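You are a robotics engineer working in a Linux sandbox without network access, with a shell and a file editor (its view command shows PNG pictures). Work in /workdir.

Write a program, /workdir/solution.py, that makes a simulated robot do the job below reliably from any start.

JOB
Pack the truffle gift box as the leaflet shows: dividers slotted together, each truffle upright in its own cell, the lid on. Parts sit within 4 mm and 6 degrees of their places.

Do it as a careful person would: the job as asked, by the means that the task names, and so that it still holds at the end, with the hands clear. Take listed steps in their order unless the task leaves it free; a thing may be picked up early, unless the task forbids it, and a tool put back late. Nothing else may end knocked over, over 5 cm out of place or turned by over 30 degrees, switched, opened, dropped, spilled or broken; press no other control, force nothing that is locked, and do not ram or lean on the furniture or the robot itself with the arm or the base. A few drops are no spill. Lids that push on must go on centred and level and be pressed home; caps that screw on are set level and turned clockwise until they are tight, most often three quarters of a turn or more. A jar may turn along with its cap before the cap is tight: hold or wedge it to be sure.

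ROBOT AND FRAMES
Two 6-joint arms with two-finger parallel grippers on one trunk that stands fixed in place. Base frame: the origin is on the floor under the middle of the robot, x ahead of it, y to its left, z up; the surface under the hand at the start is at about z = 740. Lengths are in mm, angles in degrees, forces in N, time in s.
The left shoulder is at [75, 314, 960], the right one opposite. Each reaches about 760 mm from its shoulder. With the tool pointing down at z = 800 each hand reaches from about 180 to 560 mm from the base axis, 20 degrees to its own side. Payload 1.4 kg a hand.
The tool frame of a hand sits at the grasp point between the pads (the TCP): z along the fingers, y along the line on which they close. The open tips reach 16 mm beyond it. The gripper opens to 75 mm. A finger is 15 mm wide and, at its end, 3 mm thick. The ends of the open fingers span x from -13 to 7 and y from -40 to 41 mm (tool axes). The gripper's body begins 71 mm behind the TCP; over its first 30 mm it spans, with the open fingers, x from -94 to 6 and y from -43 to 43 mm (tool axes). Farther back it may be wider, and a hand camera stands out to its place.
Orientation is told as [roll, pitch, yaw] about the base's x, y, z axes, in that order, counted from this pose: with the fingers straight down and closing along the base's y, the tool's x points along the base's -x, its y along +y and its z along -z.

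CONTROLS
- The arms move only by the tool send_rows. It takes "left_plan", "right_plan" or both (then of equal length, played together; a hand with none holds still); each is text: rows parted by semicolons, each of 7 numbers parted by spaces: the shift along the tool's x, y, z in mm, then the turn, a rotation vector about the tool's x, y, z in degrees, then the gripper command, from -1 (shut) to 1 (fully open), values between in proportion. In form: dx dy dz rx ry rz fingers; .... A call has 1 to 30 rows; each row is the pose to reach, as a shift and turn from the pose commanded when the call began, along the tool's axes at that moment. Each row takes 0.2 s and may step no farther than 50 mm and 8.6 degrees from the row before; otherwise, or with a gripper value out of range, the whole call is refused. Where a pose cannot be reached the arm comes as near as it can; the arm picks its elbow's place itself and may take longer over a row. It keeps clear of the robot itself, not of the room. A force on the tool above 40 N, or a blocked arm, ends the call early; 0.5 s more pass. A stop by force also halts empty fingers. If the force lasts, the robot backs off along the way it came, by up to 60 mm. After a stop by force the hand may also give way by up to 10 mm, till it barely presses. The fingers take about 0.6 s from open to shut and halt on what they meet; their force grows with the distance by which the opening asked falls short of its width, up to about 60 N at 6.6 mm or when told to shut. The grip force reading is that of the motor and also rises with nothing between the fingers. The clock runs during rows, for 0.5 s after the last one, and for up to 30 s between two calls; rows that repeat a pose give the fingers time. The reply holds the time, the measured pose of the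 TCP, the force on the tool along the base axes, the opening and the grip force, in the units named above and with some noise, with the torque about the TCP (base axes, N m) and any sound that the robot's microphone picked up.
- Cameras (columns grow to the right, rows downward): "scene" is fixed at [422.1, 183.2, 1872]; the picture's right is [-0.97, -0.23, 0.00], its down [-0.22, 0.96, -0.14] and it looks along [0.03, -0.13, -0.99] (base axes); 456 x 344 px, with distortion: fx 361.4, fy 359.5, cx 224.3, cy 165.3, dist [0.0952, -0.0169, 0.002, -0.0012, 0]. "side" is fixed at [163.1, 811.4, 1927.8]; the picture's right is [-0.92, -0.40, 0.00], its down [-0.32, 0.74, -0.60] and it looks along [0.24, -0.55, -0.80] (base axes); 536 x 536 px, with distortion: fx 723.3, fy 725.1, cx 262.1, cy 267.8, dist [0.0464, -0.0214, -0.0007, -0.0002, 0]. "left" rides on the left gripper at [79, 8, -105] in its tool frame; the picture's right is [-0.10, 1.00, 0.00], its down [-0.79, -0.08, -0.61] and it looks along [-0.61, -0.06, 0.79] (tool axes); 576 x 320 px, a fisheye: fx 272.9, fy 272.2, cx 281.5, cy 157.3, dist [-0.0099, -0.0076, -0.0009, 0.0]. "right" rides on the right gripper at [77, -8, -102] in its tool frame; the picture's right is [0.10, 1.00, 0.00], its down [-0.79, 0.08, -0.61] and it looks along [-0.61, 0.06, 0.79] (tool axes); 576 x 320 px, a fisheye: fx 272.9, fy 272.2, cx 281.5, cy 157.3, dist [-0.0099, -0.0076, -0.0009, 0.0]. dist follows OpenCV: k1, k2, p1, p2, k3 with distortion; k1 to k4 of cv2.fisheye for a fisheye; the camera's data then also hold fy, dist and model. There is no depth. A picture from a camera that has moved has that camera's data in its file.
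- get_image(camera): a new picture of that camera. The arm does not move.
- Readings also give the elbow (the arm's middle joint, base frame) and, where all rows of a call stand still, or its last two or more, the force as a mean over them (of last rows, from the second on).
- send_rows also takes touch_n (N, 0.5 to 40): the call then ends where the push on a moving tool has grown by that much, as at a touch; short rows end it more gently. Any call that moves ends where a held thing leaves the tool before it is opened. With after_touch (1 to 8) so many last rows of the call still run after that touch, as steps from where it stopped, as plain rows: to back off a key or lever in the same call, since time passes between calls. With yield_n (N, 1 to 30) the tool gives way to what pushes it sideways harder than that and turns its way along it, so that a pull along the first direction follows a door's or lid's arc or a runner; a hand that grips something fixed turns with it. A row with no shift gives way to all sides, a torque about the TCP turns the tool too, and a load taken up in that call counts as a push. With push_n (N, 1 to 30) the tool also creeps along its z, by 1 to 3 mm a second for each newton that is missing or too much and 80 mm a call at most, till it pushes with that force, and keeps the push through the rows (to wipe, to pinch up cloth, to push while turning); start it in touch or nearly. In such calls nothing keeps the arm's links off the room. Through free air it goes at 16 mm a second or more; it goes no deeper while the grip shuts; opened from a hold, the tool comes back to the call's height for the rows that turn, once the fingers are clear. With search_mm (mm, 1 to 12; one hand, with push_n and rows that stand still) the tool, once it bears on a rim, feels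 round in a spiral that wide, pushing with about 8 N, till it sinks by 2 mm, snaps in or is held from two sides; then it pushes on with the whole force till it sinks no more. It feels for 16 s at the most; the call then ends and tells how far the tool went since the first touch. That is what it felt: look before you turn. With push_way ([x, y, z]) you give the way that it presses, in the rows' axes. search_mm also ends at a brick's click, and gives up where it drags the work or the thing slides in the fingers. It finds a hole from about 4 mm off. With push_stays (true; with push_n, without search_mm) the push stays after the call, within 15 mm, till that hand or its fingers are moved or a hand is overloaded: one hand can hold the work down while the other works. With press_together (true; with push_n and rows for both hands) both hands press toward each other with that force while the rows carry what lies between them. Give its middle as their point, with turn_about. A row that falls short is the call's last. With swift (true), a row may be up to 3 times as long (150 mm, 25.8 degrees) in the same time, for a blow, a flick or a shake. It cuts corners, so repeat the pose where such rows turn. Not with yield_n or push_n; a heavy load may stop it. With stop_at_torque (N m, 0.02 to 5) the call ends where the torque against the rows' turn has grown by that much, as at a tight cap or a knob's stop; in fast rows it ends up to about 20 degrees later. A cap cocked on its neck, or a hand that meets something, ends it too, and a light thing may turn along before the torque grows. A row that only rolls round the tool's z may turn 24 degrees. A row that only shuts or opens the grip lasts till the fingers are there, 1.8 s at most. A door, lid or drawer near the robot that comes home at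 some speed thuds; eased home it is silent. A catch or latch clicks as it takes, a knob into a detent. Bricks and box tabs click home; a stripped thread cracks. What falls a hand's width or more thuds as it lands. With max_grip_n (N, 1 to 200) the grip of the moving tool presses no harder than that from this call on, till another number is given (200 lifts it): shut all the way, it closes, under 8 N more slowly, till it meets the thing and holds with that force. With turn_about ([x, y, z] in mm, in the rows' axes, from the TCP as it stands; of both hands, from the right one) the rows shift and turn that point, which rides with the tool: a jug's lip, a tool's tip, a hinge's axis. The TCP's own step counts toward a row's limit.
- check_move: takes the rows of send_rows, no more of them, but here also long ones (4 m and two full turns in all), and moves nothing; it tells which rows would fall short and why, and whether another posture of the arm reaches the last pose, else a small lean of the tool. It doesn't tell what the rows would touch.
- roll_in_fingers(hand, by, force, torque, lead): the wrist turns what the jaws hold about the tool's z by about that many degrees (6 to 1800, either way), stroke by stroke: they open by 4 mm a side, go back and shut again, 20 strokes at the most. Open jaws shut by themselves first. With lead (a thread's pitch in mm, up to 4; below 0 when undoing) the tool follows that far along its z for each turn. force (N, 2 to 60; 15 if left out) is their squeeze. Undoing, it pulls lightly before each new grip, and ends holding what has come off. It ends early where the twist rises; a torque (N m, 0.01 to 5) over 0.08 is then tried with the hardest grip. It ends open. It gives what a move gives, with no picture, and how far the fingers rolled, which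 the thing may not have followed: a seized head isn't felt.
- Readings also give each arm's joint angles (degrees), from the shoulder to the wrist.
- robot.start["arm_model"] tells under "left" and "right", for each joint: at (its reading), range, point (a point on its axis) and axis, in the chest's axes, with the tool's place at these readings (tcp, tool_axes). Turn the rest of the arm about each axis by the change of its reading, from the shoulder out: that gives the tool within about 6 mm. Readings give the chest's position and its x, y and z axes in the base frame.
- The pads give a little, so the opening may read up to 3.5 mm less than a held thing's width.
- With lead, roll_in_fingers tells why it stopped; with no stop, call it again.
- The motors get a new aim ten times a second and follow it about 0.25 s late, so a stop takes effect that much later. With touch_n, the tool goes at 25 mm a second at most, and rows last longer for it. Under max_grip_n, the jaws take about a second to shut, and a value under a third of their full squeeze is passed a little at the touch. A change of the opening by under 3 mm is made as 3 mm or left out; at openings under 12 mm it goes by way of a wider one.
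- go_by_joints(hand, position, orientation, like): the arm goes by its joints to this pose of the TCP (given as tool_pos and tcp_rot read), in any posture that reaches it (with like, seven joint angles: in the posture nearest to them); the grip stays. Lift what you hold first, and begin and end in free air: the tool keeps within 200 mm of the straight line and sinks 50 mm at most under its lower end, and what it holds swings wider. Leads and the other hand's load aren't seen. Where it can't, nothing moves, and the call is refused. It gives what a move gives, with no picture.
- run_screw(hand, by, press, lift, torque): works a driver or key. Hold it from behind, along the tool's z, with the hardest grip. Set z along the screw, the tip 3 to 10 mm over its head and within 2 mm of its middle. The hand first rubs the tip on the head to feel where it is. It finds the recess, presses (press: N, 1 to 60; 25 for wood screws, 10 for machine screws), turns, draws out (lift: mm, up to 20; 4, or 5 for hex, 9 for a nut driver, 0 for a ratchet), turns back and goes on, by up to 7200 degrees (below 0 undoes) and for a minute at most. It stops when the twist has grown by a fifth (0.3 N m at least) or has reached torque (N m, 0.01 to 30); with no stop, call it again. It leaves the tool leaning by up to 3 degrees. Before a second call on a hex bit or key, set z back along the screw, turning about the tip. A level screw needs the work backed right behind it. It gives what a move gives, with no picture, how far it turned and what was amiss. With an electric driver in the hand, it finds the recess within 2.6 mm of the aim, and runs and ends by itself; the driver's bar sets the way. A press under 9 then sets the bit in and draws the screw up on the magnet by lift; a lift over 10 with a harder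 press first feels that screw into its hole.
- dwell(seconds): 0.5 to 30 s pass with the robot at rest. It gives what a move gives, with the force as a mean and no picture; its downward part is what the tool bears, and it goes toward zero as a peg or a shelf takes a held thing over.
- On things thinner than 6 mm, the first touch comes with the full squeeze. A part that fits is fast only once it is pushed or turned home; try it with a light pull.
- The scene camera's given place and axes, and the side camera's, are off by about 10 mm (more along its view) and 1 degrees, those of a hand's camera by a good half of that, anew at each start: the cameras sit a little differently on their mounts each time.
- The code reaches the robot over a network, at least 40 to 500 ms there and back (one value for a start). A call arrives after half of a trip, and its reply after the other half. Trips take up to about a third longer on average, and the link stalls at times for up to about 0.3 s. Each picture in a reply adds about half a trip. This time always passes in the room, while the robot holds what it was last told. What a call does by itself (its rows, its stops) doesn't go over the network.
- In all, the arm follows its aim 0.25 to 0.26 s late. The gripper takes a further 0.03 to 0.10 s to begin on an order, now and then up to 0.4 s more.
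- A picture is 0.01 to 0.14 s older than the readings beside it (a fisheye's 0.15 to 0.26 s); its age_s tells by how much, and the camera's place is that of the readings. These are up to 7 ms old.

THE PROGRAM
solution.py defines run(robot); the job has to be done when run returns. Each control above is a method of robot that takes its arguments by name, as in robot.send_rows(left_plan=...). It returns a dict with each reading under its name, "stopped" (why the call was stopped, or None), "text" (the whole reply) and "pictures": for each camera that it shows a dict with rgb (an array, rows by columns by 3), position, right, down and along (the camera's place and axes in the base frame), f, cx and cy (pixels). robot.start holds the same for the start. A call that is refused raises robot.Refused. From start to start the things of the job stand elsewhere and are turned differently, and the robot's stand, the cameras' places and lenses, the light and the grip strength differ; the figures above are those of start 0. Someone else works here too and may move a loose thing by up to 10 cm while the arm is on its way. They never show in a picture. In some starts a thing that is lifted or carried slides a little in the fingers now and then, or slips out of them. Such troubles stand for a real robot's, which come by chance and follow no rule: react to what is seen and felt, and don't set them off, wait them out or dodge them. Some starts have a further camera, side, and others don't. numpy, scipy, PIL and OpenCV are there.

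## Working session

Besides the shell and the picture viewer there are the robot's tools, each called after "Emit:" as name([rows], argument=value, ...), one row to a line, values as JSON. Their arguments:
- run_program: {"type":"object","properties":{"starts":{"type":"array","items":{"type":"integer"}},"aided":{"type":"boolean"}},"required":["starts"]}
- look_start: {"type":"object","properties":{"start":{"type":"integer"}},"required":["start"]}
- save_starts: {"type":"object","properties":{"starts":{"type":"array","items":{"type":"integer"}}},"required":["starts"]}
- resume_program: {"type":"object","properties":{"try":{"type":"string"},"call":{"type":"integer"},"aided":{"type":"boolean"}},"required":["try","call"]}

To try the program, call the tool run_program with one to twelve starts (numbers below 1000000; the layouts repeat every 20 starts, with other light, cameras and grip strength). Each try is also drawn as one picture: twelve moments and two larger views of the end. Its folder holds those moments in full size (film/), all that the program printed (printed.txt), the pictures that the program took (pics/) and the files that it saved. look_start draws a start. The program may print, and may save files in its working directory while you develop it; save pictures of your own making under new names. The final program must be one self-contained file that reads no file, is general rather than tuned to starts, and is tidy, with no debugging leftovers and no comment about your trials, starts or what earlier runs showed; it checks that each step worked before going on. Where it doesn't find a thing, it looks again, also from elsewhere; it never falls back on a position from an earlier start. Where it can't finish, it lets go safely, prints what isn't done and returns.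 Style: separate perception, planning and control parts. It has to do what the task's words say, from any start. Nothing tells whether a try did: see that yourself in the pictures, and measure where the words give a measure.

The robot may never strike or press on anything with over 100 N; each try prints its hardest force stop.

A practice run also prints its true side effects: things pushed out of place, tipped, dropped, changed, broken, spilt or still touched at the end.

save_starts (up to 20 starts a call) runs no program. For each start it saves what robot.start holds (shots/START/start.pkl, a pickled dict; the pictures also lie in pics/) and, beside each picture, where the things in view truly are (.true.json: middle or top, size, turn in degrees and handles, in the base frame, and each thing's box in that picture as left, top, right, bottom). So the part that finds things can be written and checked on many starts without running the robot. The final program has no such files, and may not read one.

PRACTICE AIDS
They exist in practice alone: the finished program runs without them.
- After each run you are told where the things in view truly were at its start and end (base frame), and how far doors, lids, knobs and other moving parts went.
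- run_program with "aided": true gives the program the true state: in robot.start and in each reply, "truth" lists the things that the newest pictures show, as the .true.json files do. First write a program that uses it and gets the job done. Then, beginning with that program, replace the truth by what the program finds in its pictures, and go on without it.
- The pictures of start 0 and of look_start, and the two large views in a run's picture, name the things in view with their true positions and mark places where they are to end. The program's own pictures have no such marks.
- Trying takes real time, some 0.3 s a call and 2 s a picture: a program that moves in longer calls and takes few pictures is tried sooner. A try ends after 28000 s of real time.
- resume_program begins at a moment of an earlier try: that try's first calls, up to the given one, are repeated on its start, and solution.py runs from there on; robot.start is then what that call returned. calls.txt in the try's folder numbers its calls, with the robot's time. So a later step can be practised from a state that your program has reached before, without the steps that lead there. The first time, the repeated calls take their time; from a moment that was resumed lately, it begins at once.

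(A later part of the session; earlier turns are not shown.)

```bash
cd /workdir; wc -l src/*.py; ls dev | head -80; ls -d runs* tries* 2>/dev/null | head; cat dev/mk.sh; cat dev/n.sh; cat dev/sum.py
```

```text
  111 src/10_geom.py
   38 src/20_kin.py
  248 src/25_shapes.py
  162 src/30_view.py
  112 src/35_fit.py
   49 src/40_find.py
  183 src/45_eye.py
  107 src/50_survey.py
  132 src/55_plan.py
  184 src/60_arm.py
  423 src/70_skills.py
  189 src/80_job.py
 1938 total
base.py
cam.py
crop.py
dbg.py
e1.py
e10.py
e2.py
e3.py
e4.py
e5.py
e6.py
e7.py
e8.py
e9.py
ed.py
fing.py
fing2.py
g1.py
g10.py
g2.py
g3.py
g4.py
g5.py
g6.py
g7.py
g8.py
g9.py
kin0.py
lib.py
mk.sh
mont.py
n.sh
names.py
old3.py
plot.py
shapes0.py
sum.py
t1.py
t10.py
t11.py
t12.py
t13.py
t14.py
t15.py
t16.py
t17.py
t18.py
t19.py
t2.py
t20.py
t21.py
t22.py
t23.py
t24.py
t25.py
t26.py
t27.py
t28.py
t29.py
t3.py
t30.py
t4.py
t5.py
t6.py
t7.py
t8.py
t9.py
truth.py
runs
cd /workdir; cat src/*.py dev/dbg.py dev/$1.py > solution.py; python -c "import ast;ast.parse(open('solution.py').read())"
# n.sh run from to : compact notes
awk -v a=$2 -v b=$3 '$1>=a && $1<=b' /workdir/runs/$1/notes.txt | grep -v -e " peak " -e " colour " -e checkpoint | sed -E 's/^ *([0-9]+) +[0-9]+ /\1 /; s/\[ +/[/g; s/ +\]/]/g; s/  +/ /g; s/ None$//; s/([0-9]\.[0-9])[0-9]([] ])/\1\2/g' | cut -c1-${4:-170}
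import sys,re,glob,numpy as np
for r in sorted(sum((glob.glob(f'/workdir/runs/{a}*') for a in sys.argv[1:]),[])):
    L=[l.split() for l in open(r+'/notes.txt')]
    def sup(name):
        v=[float(l[l.index(name)+1]) for l in L if l[2]=='locate' and name in l]
        return '%s %.2f/%.2f'%(name,min(v),np.median(v)) if v else ''
    pl=[np.array(re.search(r'\[(.*?)\]',' '.join(l)).group(1).split(),float) for l in L if l[2]=='placed']
    F=[np.linalg.norm(np.array(re.findall(r'\[(.*?)\]',' '.join(l))[2].split(),float)) for l in L if l[2]=='move']
    fit=[float(l[5 if l[4]=='divider' else 4]) for l in L if l[2]=='fit' and l[3]!='truffle']
    print(r.split('/')[-1],'calls',L[-1][0],'sec',L[-1][1],sup('box'),sup('tray'),sup('lid'),'fitmin',sorted(fit)[:3],'levels',sum(l[2]=='level' for l in L),'lidlooks',sum(l[2]=='lid' for l in L),'Fmax %.0f'%max(F))
    if pl: print('   placed',' '.join('%.1f,%.1f'%tuple(p) for p in pl))
    for l in L:
        if l[2]=='TROUBLE': print('   ',' '.join(l))
```

```bash
cd /workdir; cat src/80_job.py
```

```text
class Packer:
    """The job, step by step. A step that runs into trouble is begun again after a fresh look round."""

    TRIES = 5

    def __init__(self, robot):
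        self.robot = robot
        self.left, self.right = self.arms = [Arm(robot, hand) for hand in ("left", "right")]
        self.box, self.lid = Site("box", BOX), Site("lid", LID)
        self.trays = {arm: Site(arm.hand + " tray", TRAY) for arm in self.arms}
        self.box_at_hand = self.troubled = False
        self.steps = self.plan()

    def plan(self):
        """The steps, as (name, function, its arguments)."""
        return ([("wake the %s arm" % arm.hand, wake, arm) for arm in (self.right, self.left)]
                + [("find the box, the lid and the trays", self.take_overview)]
                + [("calibrate the %s arm" % arm.hand, self.calibrate, arm) for arm in self.arms]
                + [("place a " + kind, self.transfer, kind, place) for kind, place in leaflet()]
                + [("push the %s tray back" % arm.hand, self.tidy, arm) for arm in self.arms]
                + [("check the truffles", self.inspect), ("put the lid on", self.close_box)])

    def work(self):
        """Goes through the steps, and returns the names of those that aren't done."""
        undone = []
        while self.steps:
            checkpoint(self)
            name, step, *arguments = self.steps[0]
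            if not any(self.attempt(name, step, arguments) for _ in range(self.TRIES)):
                if self.carrier or step not in (self.tidy, self.inspect):
                    break
                undone.append(name)
            self.steps.pop(0)
        return undone + [name for name, *_ in self.steps]

    def attempt(self, name, step, arguments):
        try:
            if self.troubled:
                self.recover()
            step(*arguments)
            self.troubled = False
        except Trouble as trouble:
            print("Trouble (%s): %s" % (name, trouble))
            note("TROUBLE", name, trouble)
            self.troubled = True
        return not self.troubled

    @property
    def carrier(self):
        """The arm that holds something, if any."""
        return next((arm for arm in self.arms if arm.load), None)

    def use(self, arm):
        """Gives the work space to this arm."""
        for other in self.arms:
            if other is not arm:
                other.park()
        return arm

    def recover(self):
        """Clears the hands, and forgets what may have changed."""
        for arm in self.arms:
            if not arm.load and arm.asked_opening < 14:
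                arm.fingers(arm.opening + 4 if arm.opening > 16 else 16)
            arm.park()
            if arm.load:
                check_load(arm, arm.eye.view())
            self.trays[arm].things = []
        self.box_at_hand = False
        self.take_overview()

    def take_overview(self):
        """Finds the sites with the fixed cameras."""
        for arm in self.arms:
            arm.park()
        sites = {"box": self.box, "lid": self.lid, "left": self.trays[self.left], "right": self.trays[self.right]}
        for camera in ("scene", "side", "scene"):
            if sites and camera in self.robot.start["pictures"]:
                for name, found in overview(View(self.robot.get_image(camera=camera)["pictures"][camera])).items():
                    if found is not None and name in sites:
                        sites.pop(name).take_hint(found)
        for site in sites.values():
            if site.pose is None:
                raise Trouble("can't find the " + site.name)

    def bring_box(self):
        """Makes sure that the box stands at the work place."""
        for _ in range(4):
            if self.box_at_hand:
                return
            arm = self.use(self.right if self.left.load else self.left)
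            find(arm, self.box)
            self.box_at_hand = at_work_place(self.box)
            if not self.box_at_hand:
                fetch_box(arm, self.box)
        raise Trouble("the box doesn't come along")

    def calibrate(self, arm):
        self.bring_box()
        calibrate(self.use(arm), self.box)

    def choose(self, kind):
        """The nearest loose part of this kind, and the arm that has it on its tray."""
        def choices():
            return [(arm, thing) for arm, tray in self.trays.items() for thing in tray.things if thing.kind == kind]

        for arm in sorted(self.arms, key=lambda arm: len(self.trays[arm].things)):
            if not choices():
                survey(self.use(arm), self.trays[arm], self.box, self.lid)
        if not choices():
            raise Trouble("can't find a " + kind)
        return min(choices(), key=lambda choice: self.trays[choice[0]].distance(choice[1]))

    def packed(self, kind, place):
        return next((thing for thing in self.box.things if thing.kind == kind and apart(thing.place, place) < 12), None)

    def transfer(self, kind, place):
        """Brings a part from its tray to its place in the box, unless it is there."""
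        self.bring_box()
        if self.troubled and not self.carrier and not self.packed(kind, place):
            find_packed(self.box, look_into(self.use(self.left), self.box), kind, place)
        if self.packed(kind, place):
            return
        arm, thing = (self.carrier, self.carrier.load) if self.carrier else self.choose(kind)
        tray, place = self.trays[self.use(arm)], facing_on(self.box, place, -45 * arm.side)
        if thing.shape is TRUFFLE:
            if not arm.load:
                take_truffle(arm, tray, thing, place)
            set_truffle(arm, self.box, place)
        else:
            if not arm.load:
                pull_tray(arm, tray, thing)
                take_card(arm, tray, thing)
            set_card(arm, self.box, place)

    def tidy(self, arm):
        tray = self.trays[arm]
        if tray.home is not None:
            return_tray(self.use(arm), tray)

    def inspect(self):
        """Looks at all truffles once more, and sets right those that are missing or off their places."""
        for _ in range(4):
            self.bring_box()
            for kind, place in leaflet():
                self.transfer(kind, place)
            check_truffles(self.box, look_into(self.use(self.left), self.box))
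            parts = [(self.packed(kind, place), place) for kind, place in leaflet()]
            askew = [(thing, place) for thing, place in parts if thing and apart(thing.place, place) > TOLERANCE]
            note("inspect", *["%+.1f,%+.1f" % tuple(t.place[:2, 3] - p[:2, 3]) if t else None for t, p in parts[5:]])
            if not askew and all(thing for thing, _ in parts):
                return
            for truffle, cell in askew:
                centre_truffle(self.left, self.box, truffle, cell)
        raise Trouble("a truffle stays off its place")

    def close_box(self):
        arm, watcher = self.right, self.left
        if not arm.load:
            if apart(self.lid.pose, self.box.last_seen) < BOX_SIZE[1]:
                self.box.pose, self.lid.pose = self.box.last_seen, at_height(self.lid.pose, TABLE_Z + WINDOW)
                watch_box(watcher, self.box)
                if is_closed(watcher, self.box):
                    return
            find(self.use(arm), self.lid)
            take_lid(arm, self.lid)
        self.bring_box()
        watch_box(watcher, self.box)
        see_box(watcher, self.box)
        set_lid(arm, watcher, self.box)

    def withdraw(self):
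        for arm in sorted(self.arms, key=lambda arm: arm.load is not None):
            with suppress(Trouble):
                if arm.load:
                    put_back(arm)
            with suppress(Trouble):
                arm.let_go(max(arm.opening + 3, 16) if arm.asked_opening < 14 else arm.asked_opening)
                arm.park()


def run(robot):
    packer = Packer(robot)
    undone = packer.work()
    packer.withdraw()
    for name in undone:
        print("Not done:", name)
```

```bash
cd /workdir; cat src/10_geom.py src/20_kin.py src/25_shapes.py
```

```text
import copy
from contextlib import suppress
from functools import cached_property

import cv2
import numpy as np
from scipy.optimize import least_squares
from scipy.spatial.transform import Rotation


# ======================================================================
# Geometry: poses are 4 x 4 matrices, lengths mm, angles degrees
# ======================================================================

FINGERS_DOWN = np.diag([-1.0, 1.0, -1.0])
JOINT_AXES = np.eye(3)[[2, 1, 1, 1, 0, 2]]


def rot(vector):
    vector = np.radians(vector)
    return Rotation.from_rotvec(vector.reshape(-1, 3)).as_matrix().reshape(vector.shape + (3,))


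def rot_vector(R):
    return np.degrees(Rotation.from_matrix(R).as_rotvec())


def pose(position=(0, 0, 0), R=np.eye(3)):
    T = np.zeros(np.broadcast_shapes(np.shape(position)[:-1], np.shape(R)[:-2]) + (4, 4))
    T[..., :3, :3] = R
    T[..., :3, 3] = position
    T[..., 3, 3] = 1
    return T


def shift(x=0.0, y=0.0, z=0.0):
    return pose((x, y, z))


def turn(x=0.0, y=0.0, z=0.0):
    return pose(R=rot([x, y, z]))


def twist(x):
    """The pose (or poses) for a shift and a rotation vector, six numbers in all."""
    return pose(x[..., :3], rot(x[..., 3:6]))


def planar(x):
    """The level pose (or poses) for two shifts and a turn."""
    return twist(x[..., :3] @ np.eye(6)[[0, 1, 5]])


def untwist(T):
    return np.concatenate([T[:3, 3], rot_vector(T[:3, :3])])


def inverse(T):
    back = np.swapaxes(T[..., :3, :3], -1, -2)
    return pose(-(back @ T[..., :3, 3:])[..., 0], back)


def apply(T, points):
    points = np.asarray(points, float)
    return rotate(T, points) + (T[..., None, :3, 3] if points.ndim > 1 else T[..., :3, 3])


def difference(a, b):
    """The shift and the rotation vector that lead from pose b to pose a, along their parent's axes."""
    return np.concatenate([a[:3, 3] - b[:3, 3], rot_vector(a[:3, :3] @ b[:3, :3].T)])


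def displaced(T, change):
    return pose(T[:3, 3] + change[..., :3], rot(change[..., 3:]) @ T[:3, :3])


def rotate(T, vectors):
    return vectors @ np.swapaxes(T[..., :3, :3], -1, -2)


def unit(v):
    return v / np.maximum(np.linalg.norm(v, axis=-1, keepdims=True), 1e-9)


def wrap(angle, period=360.0):
    return (angle + period / 2) % period - period / 2


def heading(T):
    """The direction of the pose's x axis on the table."""
    return np.degrees(np.arctan2(T[1, 0], T[0, 0]))


def tilt(T):
    """The angle between the pose's z axis and the vertical."""
    return np.degrees(np.arccos(np.clip(T[2, 2], -1, 1)))


def flat_pose(x, y, z, yaw):
    return pose((x, y, z), rot([0, 0, yaw]))


def tool_pose(position, yaw=0.0, pitch=0.0, roll=0.0):
    """A tool pose whose camera looks along yaw.

    Pitch leans the fingertips away from the camera, roll to its left.
    """
    R = rot([0, 0, yaw]) @ rot([0, -pitch, 0]) @ rot([roll, 0, 0])
    return pose(position, R @ FINGERS_DOWN)




class Kinematics:
    """The arm's chain: swing, shoulder, elbow, wrist pitch, wrist roll, tool spin."""

    UPPER, FORE, WRIST = 264.0, 252.24, 74.0
    TOOL = pose((-44.0, 0.0, -166.3), FINGERS_DOWN)
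    LOW = np.array([-140.0, -80.0, 12.0, -250.0, -85.0, -115.0])
    HIGH = np.array([140.0, 115.0, 158.0, -80.0, 85.0, 115.0])

    def __init__(self, side):
        self.root = np.array([60.0, 300.0 * side, 960.0])

    def frames(self, q):
        """The pose of each link at its joint, then that of the tool."""
        offsets = (self.root, (20, 0, 0), (0, 0, self.UPPER), (0, 0, self.FORE), (0, 0, -self.WRIST), (0, 0, 0))
        frames, T = [], np.eye(4)
        for k, (offset, axis) in enumerate(zip(offsets, JOINT_AXES)):
            T = T @ pose(offset, rot(q[..., k, None] * axis))
            frames.append(T)
        return frames + [T @ self.TOOL]

    def forward(self, q):
        return self.frames(q)[-1]

    def solve(self, T):
        """The joint angles for a tool pose, and how many mm the arm has to spare."""
        wrist = T @ inverse(self.TOOL)
        x, y, z = wrist[:3, 3] - self.root
        swing = np.degrees(np.arctan2(y, x))
        pitch, roll, spin = Rotation.from_matrix(rot([0, 0, -swing]) @ wrist[:3, :3]).as_euler("YXZ", degrees=True)
        out = np.hypot(x, y) - 20 + self.WRIST * np.sin(np.radians(pitch))
        up = z + self.WRIST * np.cos(np.radians(pitch))
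        span = np.hypot(out, up)
        bend = np.arccos(np.clip((span ** 2 - self.UPPER ** 2 - self.FORE ** 2) / (2 * self.UPPER * self.FORE), -1, 1))
        shoulder = np.arctan2(out, up) - np.arctan2(self.FORE * np.sin(bend), self.UPPER + self.FORE * np.cos(bend))
        shoulder, bend = np.degrees([shoulder, bend])
        return np.array([swing, shoulder, bend, pitch - shoulder - bend, roll, spin]), self.UPPER + self.FORE - span


# ======================================================================
# The things of the job, each in its own frame: origin under its middle, x along it
# ======================================================================

TABLE_Z = 740.0
TRAY_SIZE = np.array([154.8, 124.6, 8.0])       # half length, half width, height
BOX_SIZE = np.array([88.5, 67.5, 39.0])
BOX_WALL = 5.0
RIB_TOP = 27.0
CELL = 42.0
LID_SIZE = np.array([93.4, 72.7, 13.5])
LID_SKIRT = 9.0
KNOB_RADIUS, KNOB_FOOT, KNOB_TOP = 11.8, 22.0, 36.0
CARD_HEIGHT, CARD_THICKNESS = 22.0, 2.0
GOLD_BLOOM = 0.6                               # how much thicker a card looks in pictures
TRUFFLE_RADIUS, TRUFFLE_MIDDLE = 14.8, 15.2
CUP_FOOT, CUP_RIM, CUP_HEIGHT = 11.0, 14.5, 13.0
FINGERTIP = 16.0


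class Edges:
    """Sample points on edges, with each edge's direction and the way to its brighter side, if known."""

    def __init__(self, points=(), tangents=(), brighter=(0, 0, 0)):
        self.points = np.reshape(np.asarray(points, float), (-1, 3))
        self.tangents = np.reshape(np.asarray(tangents, float), (-1, 3))
        self.brighter = np.zeros_like(self.points) + brighter

    @staticmethod
    def line(corners, spacing=3.0, brighter=(0, 0, 0)):
        edges = Edges()
        corners = np.asarray(corners, float)
        for a, b in zip(corners[:-1], corners[1:]):
            count = max(1, int(round(np.linalg.norm(b - a) / spacing)))
            shares = (np.arange(count)[:, None] + 0.5) / count
            edges += Edges(a + shares * (b - a), np.tile(unit(b - a), (count, 1)), brighter)
        return edges

    @staticmethod
    def rectangle(x, y, z, inside=0, spacing=3.0):
        """A level rectangle; inside is 1 where it is brighter within, -1 where darker."""
        edges = Edges.line([(-x, -y, z), (x, -y, z), (x, y, z), (-x, y, z), (-x, -y, z)], spacing)
        return Edges(edges.points, edges.tangents, inside * np.cross([0, 0, 1], edges.tangents))

    def __add__(self, other):
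        return Edges(np.vstack([self.points, other.points]), np.vstack([self.tangents, other.tangents]),
                     np.vstack([self.brighter, other.brighter]))

    def __getitem__(self, chosen):
        return Edges(self.points[chosen], self.tangents[chosen], self.brighter[chosen])

    def __len__(self):
        return len(self.points)

    def moved(self, T):
        return Edges(apply(T, self.points), rotate(T, self.tangents), rotate(T, self.brighter))

    def facing(self, eye):
        """The same edges, directed so that their normals in a picture point to the brighter side."""
        side = (np.cross(self.points - eye, self.tangents) * self.brighter).sum(1)
        return Edges(self.points, np.where(side[:, None] < 0, -self.tangents, self.tangents), self.brighter)

    @property
    def signed(self):
        return self.brighter.any(1)


class Shape:
    """A thing's edges, and the blocks that make up its body."""

    def __init__(self, edges, blocks):
        self.edges, self.blocks = edges, blocks

    def outline(self, eye):
        return self.edges

    def hides(self, points, eye):
        hidden = np.zeros(len(points), bool)
        ray = np.where(np.abs(points - eye) < 1e-9, 1e-9, points - eye)
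        for low, high in self.blocks:
            a, b = (np.add(low, 0.15) - eye) / ray, (np.add(high, -0.15) - eye) / ray
            enters, leaves = np.minimum(a, b).max(1), np.maximum(a, b).min(1)
            hidden |= (enters < leaves) & (enters < 1) & (leaves > 0)
        return hidden


def block(x, y, foot, top):
    return (-x, -y, foot), (x, y, top)


def uprights(x, y, foot, top, spacing=3.0):
    return sum((Edges.line([(s * x, t * y, foot), (s * x, t * y, top)], spacing) for s in (1, -1) for t in (1, -1)), Edges())


class Tray(Shape):
    def __init__(self):
        x, y, z = TRAY_SIZE
        super().__init__(Edges.rectangle(x, y, z - 0.6, 1, 6), [])

    def outline(self, eye):
        outward = np.cross(self.edges.tangents, [0, 0, 1])
        near = ((eye - self.edges.points) * outward).sum(1) > 0
        return self.edges[~near] + self.edges[near].moved(shift(z=1.5 - TRAY_SIZE[2]))


class Box(Shape):
    def __init__(self):
        x, y, z = BOX_SIZE
        u, v = x - BOX_WALL, y - BOX_WALL
        edges = (Edges.rectangle(x, y, z) + Edges.rectangle(u, v, z, -1) + Edges.rectangle(u, v, BOX_WALL, 0, 5)
                 + Edges.rectangle(x, y, 0, 1, 4) + uprights(x, y, 0, z) + uprights(u, v, BOX_WALL, z))
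        for end in (u - 3, 3 - u):
            for middle in (CELL / 2, -CELL / 2):
                for side in (1, -1):
                    edges += Edges.line([(end, middle + 1.6 * side, h) for h in (BOX_WALL + 2, RIB_TOP - 3)], 3, (0, side, 0))
        super().__init__(edges, [((-x, -y, 0), (x, -v, z)), ((-x, v, 0), (x, y, z)), ((-x, -y, 0), (-u, y, z)),
                                 ((u, -y, 0), (x, y, z)), block(x, y, 0, BOX_WALL)])


class Divider(Shape):
    def __init__(self, length, slots, slots_up):
        self.half = length / 2
        y, top = CARD_THICKNESS / 2, CARD_HEIGHT
        whole = [(-self.half, self.half)]
        self.stretches = stops = np.sort([*whole[0]] + [slot + side for slot in slots for side in (-2.5, 2.5)]).reshape(-1, 2)
        self.tops = sum((Edges.line([(a, 0, top), (b, 0, top)]) for a, b in (stops if slots_up else whole)), Edges())
        self.feet = sum((Edges.line([(a, 0, 0), (b, 0, 0)]) for a, b in (whole if slots_up else stops)), Edges())
        super().__init__(Edges(), [block(self.half, y, 0, top)])

    def outline(self, eye):
        edges = Edges()
        for side in np.array([0.5, -0.5]) * (CARD_THICKNESS + GOLD_BLOOM):
            shows = eye[1] / side > 1
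            line = self.feet if shows else self.tops
            edges += Edges(line.points + (0, side, 0), line.tangents, (0, -side, 0))
            for end in (self.half, -self.half):
                if shows != (eye[0] / end > 1) and abs(eye[1]) > 0.15 * eye[2]:
                    edges += Edges.line([(end, side, 1), (end, side, CARD_HEIGHT - 1)], 2.5, (-end, 0, 0))
        for end in (self.half, -self.half) if abs(eye[1]) < 0.2 * eye[2] else ():
            z = 0 if eye[0] / end > 1 else CARD_HEIGHT
            edges += Edges.line([(end, -0.3, z), (end, 0.3, z)], 0.12, (-end, 0, 0))
        return edges


class Seated(Shape):
    """A divider in the box, where its bright top shows best."""

    def __init__(self, divider):
        y = (CARD_THICKNESS + GOLD_BLOOM) / 2
        lines = [Edges.line([(a, side * y, CARD_HEIGHT), (b, side * y, CARD_HEIGHT)], 3, (0, -side, 0))
                 for a, b in divider.stretches for side in (1, -1)]
        super().__init__(sum(lines, Edges()), divider.blocks)


class Lid(Shape):
    def __init__(self):
        x, y, z = LID_SIZE
        frame, bar = 15.4, 10.0
        pane = (x - frame - bar) / 2
        edges = Edges.rectangle(x, y, z, 1) + Edges.rectangle(x, y, 0, 0, 5) + uprights(x, y, 0, z)
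        for side in (1, -1):
            edges += Edges.rectangle(pane, y - frame, z).moved(shift(side * (bar + pane)))
        super().__init__(edges, [block(x, y, 0, z), block(9, 9, z, KNOB_TOP - 1)])

    def outline(self, eye):
        across = unit(np.cross(eye, [0, 0, 1])) * KNOB_RADIUS
        return sum((Edges.line([side * across + (0, 0, z) for z in (KNOB_FOOT, KNOB_TOP - 3)], 2) for side in (1, -1)), self.edges)


class Truffle(Shape):
    CENTRE = np.array([0, 0, TRUFFLE_MIDDLE])

    def __init__(self):
        super().__init__(Edges(), [])

    @staticmethod
    def rims(centres, eye, count):
        """Points and tangents round the outlines of balls, lowest point first."""
        ray = centres[..., None, :] - eye
        share = TRUFFLE_RADIUS / np.linalg.norm(ray, axis=-1, keepdims=True)
        across = unit(np.cross(ray, [0.01, 0.02, 1]))
        down = np.cross(unit(ray), across)
        angles = np.linspace(0, 2 * np.pi, count, endpoint=False)[:, None]
        outward = np.cos(angles) * down + np.sin(angles) * across
        points = centres[..., None, :] - ray * share ** 2 + outward * TRUFFLE_RADIUS * np.sqrt(1 - share ** 2)
        return points, np.cross(unit(ray), outward)

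    def outline(self, eye):
        ball = Edges(*self.rims(self.CENTRE, eye, 44))
        edges = ball[ball.points[:, 2] > TRUFFLE_MIDDLE - 1]
        flare = (CUP_RIM - CUP_FOOT) / CUP_HEIGHT
        steepness = (CUP_FOOT + flare * eye[2]) / max(np.hypot(*eye[:2]), 1e-6)
        if steepness > 0.8:
            return edges
        angles = np.arctan2(eye[1], eye[0]) + np.linspace(-1, 1, 11) * np.arccos(steepness)
        outward = np.stack([np.cos(angles), np.sin(angles), 0 * angles], 1)
        along = np.cross([0, 0, 1], outward)
        foot, rim = CUP_FOOT * outward, CUP_RIM * outward + (0, 0, CUP_HEIGHT)
        edges += Edges(foot, along, outward) + Edges(rim, along, (0, 0, 1))[1:-1]
        return sum((Edges.line([foot[k], rim[k]], 2.5, outward[k]) for k in (0, -1)), edges)

    def hides(self, points, eye):
        ray = points - eye
        along = np.clip(((self.CENTRE - eye) * ray).sum(1) / (ray * ray).sum(1), 0, 1)
        return np.linalg.norm(eye + along[:, None] * ray - self.CENTRE, axis=1) < TRUFFLE_RADIUS - 0.2


TRAY, BOX, LID, TRUFFLE = Tray(), Box(), Lid(), Truffle()
LONG_DIVIDER = Divider(166.0, (-CELL, 0.0, CELL), slots_up=True)
SHORT_DIVIDER = Divider(122.0, (-CELL / 2, CELL / 2), slots_up=False)
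LONG_SEATED, SHORT_SEATED = Seated(LONG_DIVIDER), Seated(SHORT_DIVIDER)
SEATED = {"long divider": LONG_SEATED, "short divider": SHORT_SEATED}


def visible_edges(parts, eye, others=()):
    """The edges of the parts, (shape, pose) each, that neither they nor the others hide from the eye.

    Edges that point at the eye don't show, nor does gold card against gold card.
    """
    edges = sum((shape.outline(apply(inverse(T), eye)).moved(T) for shape, T in parts), Edges())
    edges = edges[np.abs((unit(edges.points - eye) * edges.tangents).sum(1)) < 0.95]
    for shape, T in list(parts) + list(others):
        back = inverse(T)
        edges = edges[~shape.hides(apply(back, edges.points), apply(back, eye))]
        if isinstance(shape, Divider) and isinstance(parts[0][0], Divider):
            backdrop = eye + 2 * (edges.points - 2 * unit(edges.brighter) - eye)
            edges = edges[~shape.hides(apply(back, backdrop), apply(back, eye))]
    return edges.facing(eye)


def finger_edges(opening):
    """The fingers' outline as their camera sees it, in the tool frame."""
    lines = [[(6, 2.3, 16), (6, 0.7, 16)], [(6, 3.2, 14.5), (6.3, 7.2, -9.7)], [(6.4, 8, -12.6), (6.7, 17.7, -37)]]
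    if opening > 30:
        lines.append([(-10, 0.15, 12.5), (-43, 1.75, -26.8)])
    return sum((Edges.line([(x, side * (y + opening / 2), z) for x, y, z in line], 1.6)
                for line in lines for side in (1, -1)), Edges())


def hand_hulls(opening):
    """Convex pieces that cover the gripper, in the tool frame."""
    knuckle = [(6.4, 0, -11), (6.4, 7.5, -11), (-30, 1, -11), (-30, 7.5, -11)]
    pieces = [knuckle + [(6, 0, 16), (6, 3, 16), (-7, 0, 16), (-7, 3, 16)],
              knuckle + [(7, 0, -70), (7, 27, -58), (7, 27, -72), (-80, 3, -70), (-80, 25, -72), (-54, 2, -40)]]
    hulls = [[(x, side * (y + opening / 2), z) for x, y, z in piece] for piece in pieces for side in (1, -1)]
    return hulls + [[(x, y, z) for x in (8, -40, -94) for y in (-46, -15, 15, 46) for z in (-66, -100)]]
```

```bash
cd /workdir; cat src/30_view.py src/35_fit.py src/40_find.py
```

```text
# ======================================================================
# Perception
# ======================================================================

DULL = 100.0


def warmth(colours):
    """Near 0 for grey things, about 0.2 for wood, more for gold card."""
    return (colours[..., 0] - colours[..., 2]) / (colours.sum(-1) + 30)


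def yellowness(colours):
    """Below 0 for pink, near 0 for grey, about 0.12 for wood and 0.25 for gold card."""
    return (colours[..., 1] - colours[..., 2]) / (colours.sum(-1) + 30)


def goldness(colours):
    """About 0.1 more for gold card than for wood or grey, even where it glares."""
    return colours @ (-1, 2, -1) / (colours.sum(-1) + 80)


class View:
    """One picture with its lens; points are given in the camera's frame."""

    BINS = 24

    def __init__(self, picture):
        self.rgb = np.asarray(picture["rgb"])
        self.height, self.width = self.rgb.shape[:2]
        self.focal = np.array([picture["f"], picture.get("fy", picture["f"])])
        self.centre = np.array([picture["cx"], picture["cy"]])
        self.dist = np.concatenate([np.asarray(picture.get("dist", []), float), np.zeros(5)])
        self.fisheye = picture.get("model") == "fisheye"
        axes = np.array([picture["right"], picture["down"], picture["along"]]).T
        self.pose = pose(picture["position"], Rotation.from_matrix(axes).as_matrix())
        self.image = cv2.GaussianBlur(self.rgb.astype(np.float32), (0, 0), 0.6)
        self.free = np.zeros(self.rgb.shape[:2], np.uint8)
        self.free[3:-3, 3:-3] = 1
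        if self.fisheye:
            rows, columns = np.mgrid[:self.height, :self.width]
            self.free[np.hypot(columns - self.centre[0], rows - self.centre[1]) > 1.02 * self.focal[0]] = 0
        self._responses = {}

    def _shaded(self, levels):
        view = copy.copy(self)
        view.image, view._responses = np.repeat(levels[..., None], 3, 2).astype(np.float32), {}
        return view

    @cached_property
    def tinted(self):
        """The same view with grey things bright, and wood and glare dark, whatever the light."""
        glare = np.maximum(self.image[..., 0] - 205, 0)
        return self._shaded(np.clip(170 - 450 * warmth(self.image) - 1.5 * glare, 20, 230))

    @cached_property
    def golden(self):
        """The same view with gold card bright and all else dark."""
        gold = goldness(cv2.GaussianBlur(self.image, (0, 0), 0.5))
        return self._shaded(np.clip(DULL + 1200 * (gold - np.median(gold[self.free > 0])), DULL, 230))

    def suited_to(self, shape):
        return self.tinted if shape is TRAY else self.golden if isinstance(shape, Divider) else self

    def _distort(self, x, y):
        k = self.dist
        r2 = x * x + y * y
        if self.fisheye:
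            gain = 1 + r2 * (k[0] + r2 * (k[1] + r2 * (k[2] + r2 * k[3])))
            return x * gain, y * gain
        r2 = np.minimum(r2, 1.5)
        gain = 1 + r2 * (k[0] + r2 * (k[1] + r2 * k[4]))
        return (x * gain + 2 * k[2] * x * y + k[3] * (r2 + 2 * x * x),
                y * gain + k[2] * (r2 + 2 * y * y) + 2 * k[3] * x * y)

    def pixels(self, points):
        x, y, z = points[..., 0], points[..., 1], points[..., 2]
        if self.fisheye:
            r = np.maximum(np.hypot(x, y), 1e-6)
            scale = np.minimum(np.arctan2(r, z), 1.6) / r
        else:
            scale = 1 / np.maximum(z, 1.0)
        return np.stack(self._distort(x * scale, y * scale), -1) * self.focal + self.centre

    def outline(self, points, tangents):
        """The pixels of edge points and the edges' normals in the picture."""
        at = self.pixels(points)
        along = unit(self.pixels(points + 0.5 * tangents) - at)
        return at, np.stack([-along[..., 1], along[..., 0]], -1)

    def _indices(self, at):
        return (np.clip(np.rint(at[..., 1]).astype(int), 0, self.height - 1),
                np.clip(np.rint(at[..., 0]).astype(int), 0, self.width - 1))

    def shows(self, at):
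        return self.free[self._indices(at)] > 0

    def hide(self, corners, margin):
        """Leaves the convex hull of these points out of all later searches."""
        hull = cv2.convexHull(np.rint(self.pixels(corners)).astype(np.int32))
        cv2.fillConvexPoly(self.free, hull, 0)
        cv2.polylines(self.free, [hull], True, 0, 2 * margin + 1)
        self._responses = {}

    def colours(self, at):
        flat = np.asarray(at, np.float32).reshape(-1, at.shape[-2], 2)
        found = cv2.remap(self.image, flat, None, cv2.INTER_LINEAR, borderMode=cv2.BORDER_REPLICATE)
        return found.reshape(at.shape[:-1] + (3,))

    def sample(self, points):
        """The colours at points of the frame that the view is posed in, and whether they show."""
        at = self.pixels(apply(inverse(self.pose), points))
        return self.colours(at), self.shows(at)

    def edge_response(self, at, normals, signed, blur):
        """How clearly an edge with this normal passes within some pixels of each place, 0 to 1."""
        if blur not in self._responses:
            self._responses[blur] = self._response_maps(blur)
        maps, rows, columns = self._responses[blur], *self._indices(at)
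        if blur > 3:
            rows, columns = rows // 2, columns // 2
        bins = np.rint(np.arctan2(normals[..., 1], normals[..., 0]) * self.BINS / (2 * np.pi)).astype(int)
        reverse = maps[(bins + self.BINS // 2) % self.BINS, rows, columns]
        return np.maximum(maps[bins % self.BINS, rows, columns], np.where(signed, 0.3, 1.0) * reverse)

    def _response_maps(self, blur):
        if 0 not in self._responses:
            smooth = cv2.GaussianBlur(self.image, (0, 0), 0.7)
            level = cv2.GaussianBlur(smooth.mean(2), (0, 0), 2)[..., None] + 25
            gx = cv2.Sobel(smooth, -1, 1, 0, scale=1 / 8) / level
            gy = cv2.Sobel(smooth, -1, 0, 1, scale=1 / 8) / level
            xx, xy, yy = (gx * gx).sum(2), (gx * gy).sum(2), (gy * gy).sum(2)
            strength = (xx + yy) / (xx + yy + 0.045 ** 2) * self.free
            direction = 0.5 * np.arctan2(2 * xy, xx - yy)
            direction += np.pi * (gx.sum(2) * np.cos(direction) + gy.sum(2) * np.sin(direction) < 0)
            angles = np.arange(self.BINS, dtype=np.float32) * np.float32(2 * np.pi / self.BINS)
            self._responses[0] = strength * np.exp(16 * (np.cos(direction - angles[:, None, None]) - 1))
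        maps = self._responses[0]
        if blur > 3:
            maps = np.maximum.reduce([maps[:, i:i + self.height - 1:2, j:j + self.width - 1:2] for i in (0, 1) for j in (0, 1)])
            maps, blur = np.pad(maps, ((0, 0), (0, 1), (0, 1))), blur // 2
        disc = cv2.getStructuringElement(cv2.MORPH_ELLIPSE, (2 * (blur // 2) + 1,) * 2)
        return np.array([cv2.GaussianBlur(cv2.dilate(m, disc), (0, 0), 0.6 * blur) for m in maps])

    def edges_near(self, at, normals, signed, reach, count=4):
        """The offsets along the normals and the strengths of the clearest edges within reach."""
        steps = np.arange(-reach - 1.5, reach + 1.6, 0.5)
        line = at[:, None] + steps[:, None] * normals[:, None]
        along = np.stack([normals[:, 1], -normals[:, 0]], -1)[:, None]
        profile = sum(self.colours(line + d * along) for d in (-1.5, -0.5, 0.5, 1.5)) / 4
        rise = profile[:, 4:] + profile[:, 3:-1] - profile[:, 1:-3] - profile[:, :-4]
        slope = np.linalg.norm(rise, axis=2) / (3 * (profile.mean((1, 2))[:, None] + 25))
        before, here, after = slope[:, :-2], slope[:, 1:-1], slope[:, 2:]
        peak = (here > before) & (here >= after) & self.shows(line[:, 3:-3])
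        peak &= ~signed[:, None] | (rise[:, 1:-1] @ (0.45, 0.45, 0.1) > 0)
        offsets = steps[3:-3] + 0.25 * (after - before) / np.maximum(2 * here - before - after, 1e-9)
        strength = np.where(peak, here, 0.0)
        best = np.argsort(-strength, 1)[:, :count]
        strength = np.take_along_axis(strength, best, 1)
        return np.where(strength > 0, np.take_along_axis(offsets, best, 1), 0.0), strength


class Fit:
    """Fits parameters so that modelled edges fall on the edges in pictures.

    A sight is (view, edges, placer): placer(x) gives the edges' pose in the
    view's camera frame. spread holds the prior standard deviations of x round zero;
    slack is how many pixels the model itself may be off.
    """

    def __init__(self, sights, spread, x=None, slack=1.0):
        self.sights = [sight for sight in sights if len(sight[1])]
        self.spread, self.slack = np.asarray(spread, float), slack
        self.x = np.zeros(len(self.spread)) if x is None else x
        self.covariance = np.diag(self.spread ** 2)
        self.shown = self.matched = [np.zeros(0, bool) for _ in self.sights]

    def _outlines(self, x, stride=1):
        outlines = []
        for view, edges, placer in self.sights:
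            T = placer(x)
            outlines.append(view.outline(apply(T, edges.points[::stride]), rotate(T, edges.tangents[::stride])))
        return outlines

    def _jacobian(self, at, normals):
        nudged = self.x + 0.01 * np.eye(len(self.x))
        pixels = np.concatenate([view.pixels(apply(placer(nudged), edges.points))
                                 for view, edges, placer in self.sights], 1)
        return ((pixels - at) * normals).sum(2).T / 0.01

    def _scores(self, xs, blur, stride):
        responses = [view.edge_response(at, normals, edges.signed[::stride], blur)
                     for (view, edges, _), (at, normals) in zip(self.sights, self._outlines(xs, stride))]
        return np.concatenate(responses, -1).mean(-1) - 0.002 * ((xs / self.spread) ** 2).sum(-1)

    def search(self, draws=2000, blurs=(12, 8, 4, 2), finalists=6):
        """Finds the parameters from afar: random draws that narrow in, then a fit of the best."""
        if not self.sights:
            return self
        random = np.random.default_rng(0)
        stride = max(1, sum(len(edges) for _, edges, _ in self.sights) // 130)
        xs = random.normal(size=(draws, len(self.x))) * self.spread * 1.2
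        xs[0] = self.x
        at, normals = (np.vstack(part) for part in zip(*self._outlines(self.x)))
        jacobian = self._jacobian(at, normals)
        stiffness = jacobian.T @ jacobian / len(at)
        for blur in blurs:
            best = self._distinct(xs, self._scores(xs, blur, stride), stiffness, blur / 3, 40)
            steps = np.linalg.inv(stiffness * 9 / blur ** 2 + np.diag(6 / self.spread ** 2))
            xs = np.repeat(best, 30, 0)
            xs = np.vstack([best, xs + random.normal(size=xs.shape) @ np.linalg.cholesky(steps).T])
        results = []
        for x in [self.x, *self._distinct(xs, self._scores(xs, blurs[-1], stride), stiffness, 2.5, finalists)]:
            self.x = x
            self.refine((5, 3, 2))
            results.append((self.weights.sum() - 0.5 * ((self.x / self.spread) ** 2).sum(), self.x))
        self.x = max(results, key=lambda result: result[0])[1]
        return self.refine((2, 2))

    @staticmethod
    def _distinct(xs, scores, stiffness, gap, count):
        """The best of xs that lie at least gap pixels from each other."""
        xs, chosen = xs[np.argsort(-scores)], []
        while len(xs) and len(chosen) < count:
            chosen.append(xs[0])
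            away = xs - xs[0]
            xs = xs[((away @ stiffness) * away).sum(1) > gap ** 2]
        return np.array(chosen)

    def refine(self, reaches=(6, 4, 2.5, 2)):
        for reach in reaches if self.sights else ():
            self._step(max(reach, 2 * self.slack))
        return self

    def _step(self, reach):
        outlines = self._outlines(self.x)
        self.shown = [view.shows(at) for (view, _, _), (at, _) in zip(self.sights, outlines)]
        found = [view.edges_near(at, normals, edges.signed, reach)
                 for (view, edges, _), (at, normals) in zip(self.sights, outlines)]
        at, normals = (np.vstack(part) for part in zip(*outlines))
        offsets, strengths = (np.vstack(part) for part in zip(*found))
        clear = strengths ** 2 / (strengths ** 2 + 0.04 ** 2) * np.concatenate(self.shown)[:, None]
        jacobian = self._jacobian(at, normals)
        prior = np.diag(self.spread ** -2.0)
        step = np.zeros(len(self.x))
        rows = np.arange(len(at))
        for width in np.geomspace(0.6 * reach, max(0.25 * reach, 0.8 * self.slack), 5):
            misses = offsets - (jacobian @ step)[:, None]
            weights = clear / (1 + (misses / width) ** 2) ** 2
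            chosen = weights.argmax(1)
            weight = weights[rows, chosen] / max(width, 1.0) ** 2
            information = jacobian.T @ (jacobian * weight[:, None]) + prior
            step = np.linalg.solve(information, jacobian.T @ (weight * offsets[rows, chosen]) - prior @ self.x)
        self.x = self.x + step
        self.covariance = np.linalg.inv(information)
        self.weights = weights[rows, chosen]
        good = (np.abs(offsets[rows, chosen] - jacobian @ step) < self.slack) & (clear[rows, chosen] > 0.2)
        self.matched = np.split(good, np.cumsum([len(s) for s in self.shown])[:-1])

    @property
    def support(self):
        """The share of the visible model edges that the pictures confirm."""
        return sum(m.sum() for m in self.matched) / max(10, sum(s.sum() for s in self.shown))

    @property
    def quality(self):
        """How clear and close the matched edges are, over all modelled ones, 0 to 1."""
        return self.weights.mean() if self.sights else 0.0

    @property
    def deviation(self):
        return np.sqrt(np.diag(self.covariance))


def sweep(view, shape, z, xs, ys, yaws, count):
    """The level poses on a grid where the shape's outline agrees best with the picture."""
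    back = inverse(view.pose)
    edges = visible_edges([(shape, np.eye(4))], np.array([0.3, 0.2, view.pose[2, 3] - z]))
    edges = edges[::max(1, len(edges) // 70)]
    places = np.stack(np.meshgrid(xs, ys, [z]), -1).reshape(-1, 3)
    scores = []
    for yaw in yaws:
        T = back @ pose(places, rot([0, 0, yaw]))
        at, normals = view.outline(apply(T, edges.points), rotate(T, edges.tangents))
        scores.append(view.edge_response(at, normals, edges.signed, 4).mean(-1))
    scores, found = np.array(scores), []
    for _ in range(count):
        i, k = np.unravel_index(scores.argmax(), scores.shape)
        found.append(flat_pose(*places[k], yaws[i]))
        near = np.linalg.norm(places - places[k], axis=1) < 25
        scores[np.ix_(np.abs(wrap(yaws - yaws[i], 180)) < 20, near)] = -1
    return found


def find_from_afar(view, shape, z):
    """Likely poses of a large thing in a fixed camera's picture, as (quality, pose), the best first."""
    view = view.suited_to(shape)
    back, found = inverse(view.pose), []
    for guess in sweep(view, shape, z, np.arange(280, 760, 12.0), np.arange(-540, 541, 12.0), np.arange(-90, 90, 7.5), 16):
        edges = visible_edges([(shape, np.eye(4))], apply(inverse(guess), view.pose[:3, 3]))
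        fit = Fit([(view, edges, lambda x: back @ guess @ planar(x) @ pose(x[..., 3:] * (0, 0, 1)))], (8, 8, 5, 10))
        fit.refine((4, 3, 2, 1.5))
        found.append((fit.quality, guess @ planar(fit.x)))
    return sorted(found, key=lambda item: -item[0])


def apart(a, b):
    return np.linalg.norm(a[:2, 3] - b[:2, 3])


def overview(view):
    """The poses of the box, the lid and the left and right tray; None for what doesn't show."""
    def best(candidates, least, allowed):
        return next((T for quality, T in candidates if quality > least and allowed(T)), None)

    trays = find_from_afar(view, TRAY, TABLE_Z)
    lid = best(find_from_afar(view, LID, TABLE_Z + TRAY_SIZE[2]), 0.55, lambda T: True)
    found = {"left": best(trays, 0.55, lambda T: T[1, 3] > 100), "right": best(trays, 0.55, lambda T: T[1, 3] < -100), "lid": lid}
    found["box"] = best(find_from_afar(view, BOX, TABLE_Z), 0.22,
                        lambda T: all(other is None or apart(T, other) > 130 for other in found.values()))
    return found
```

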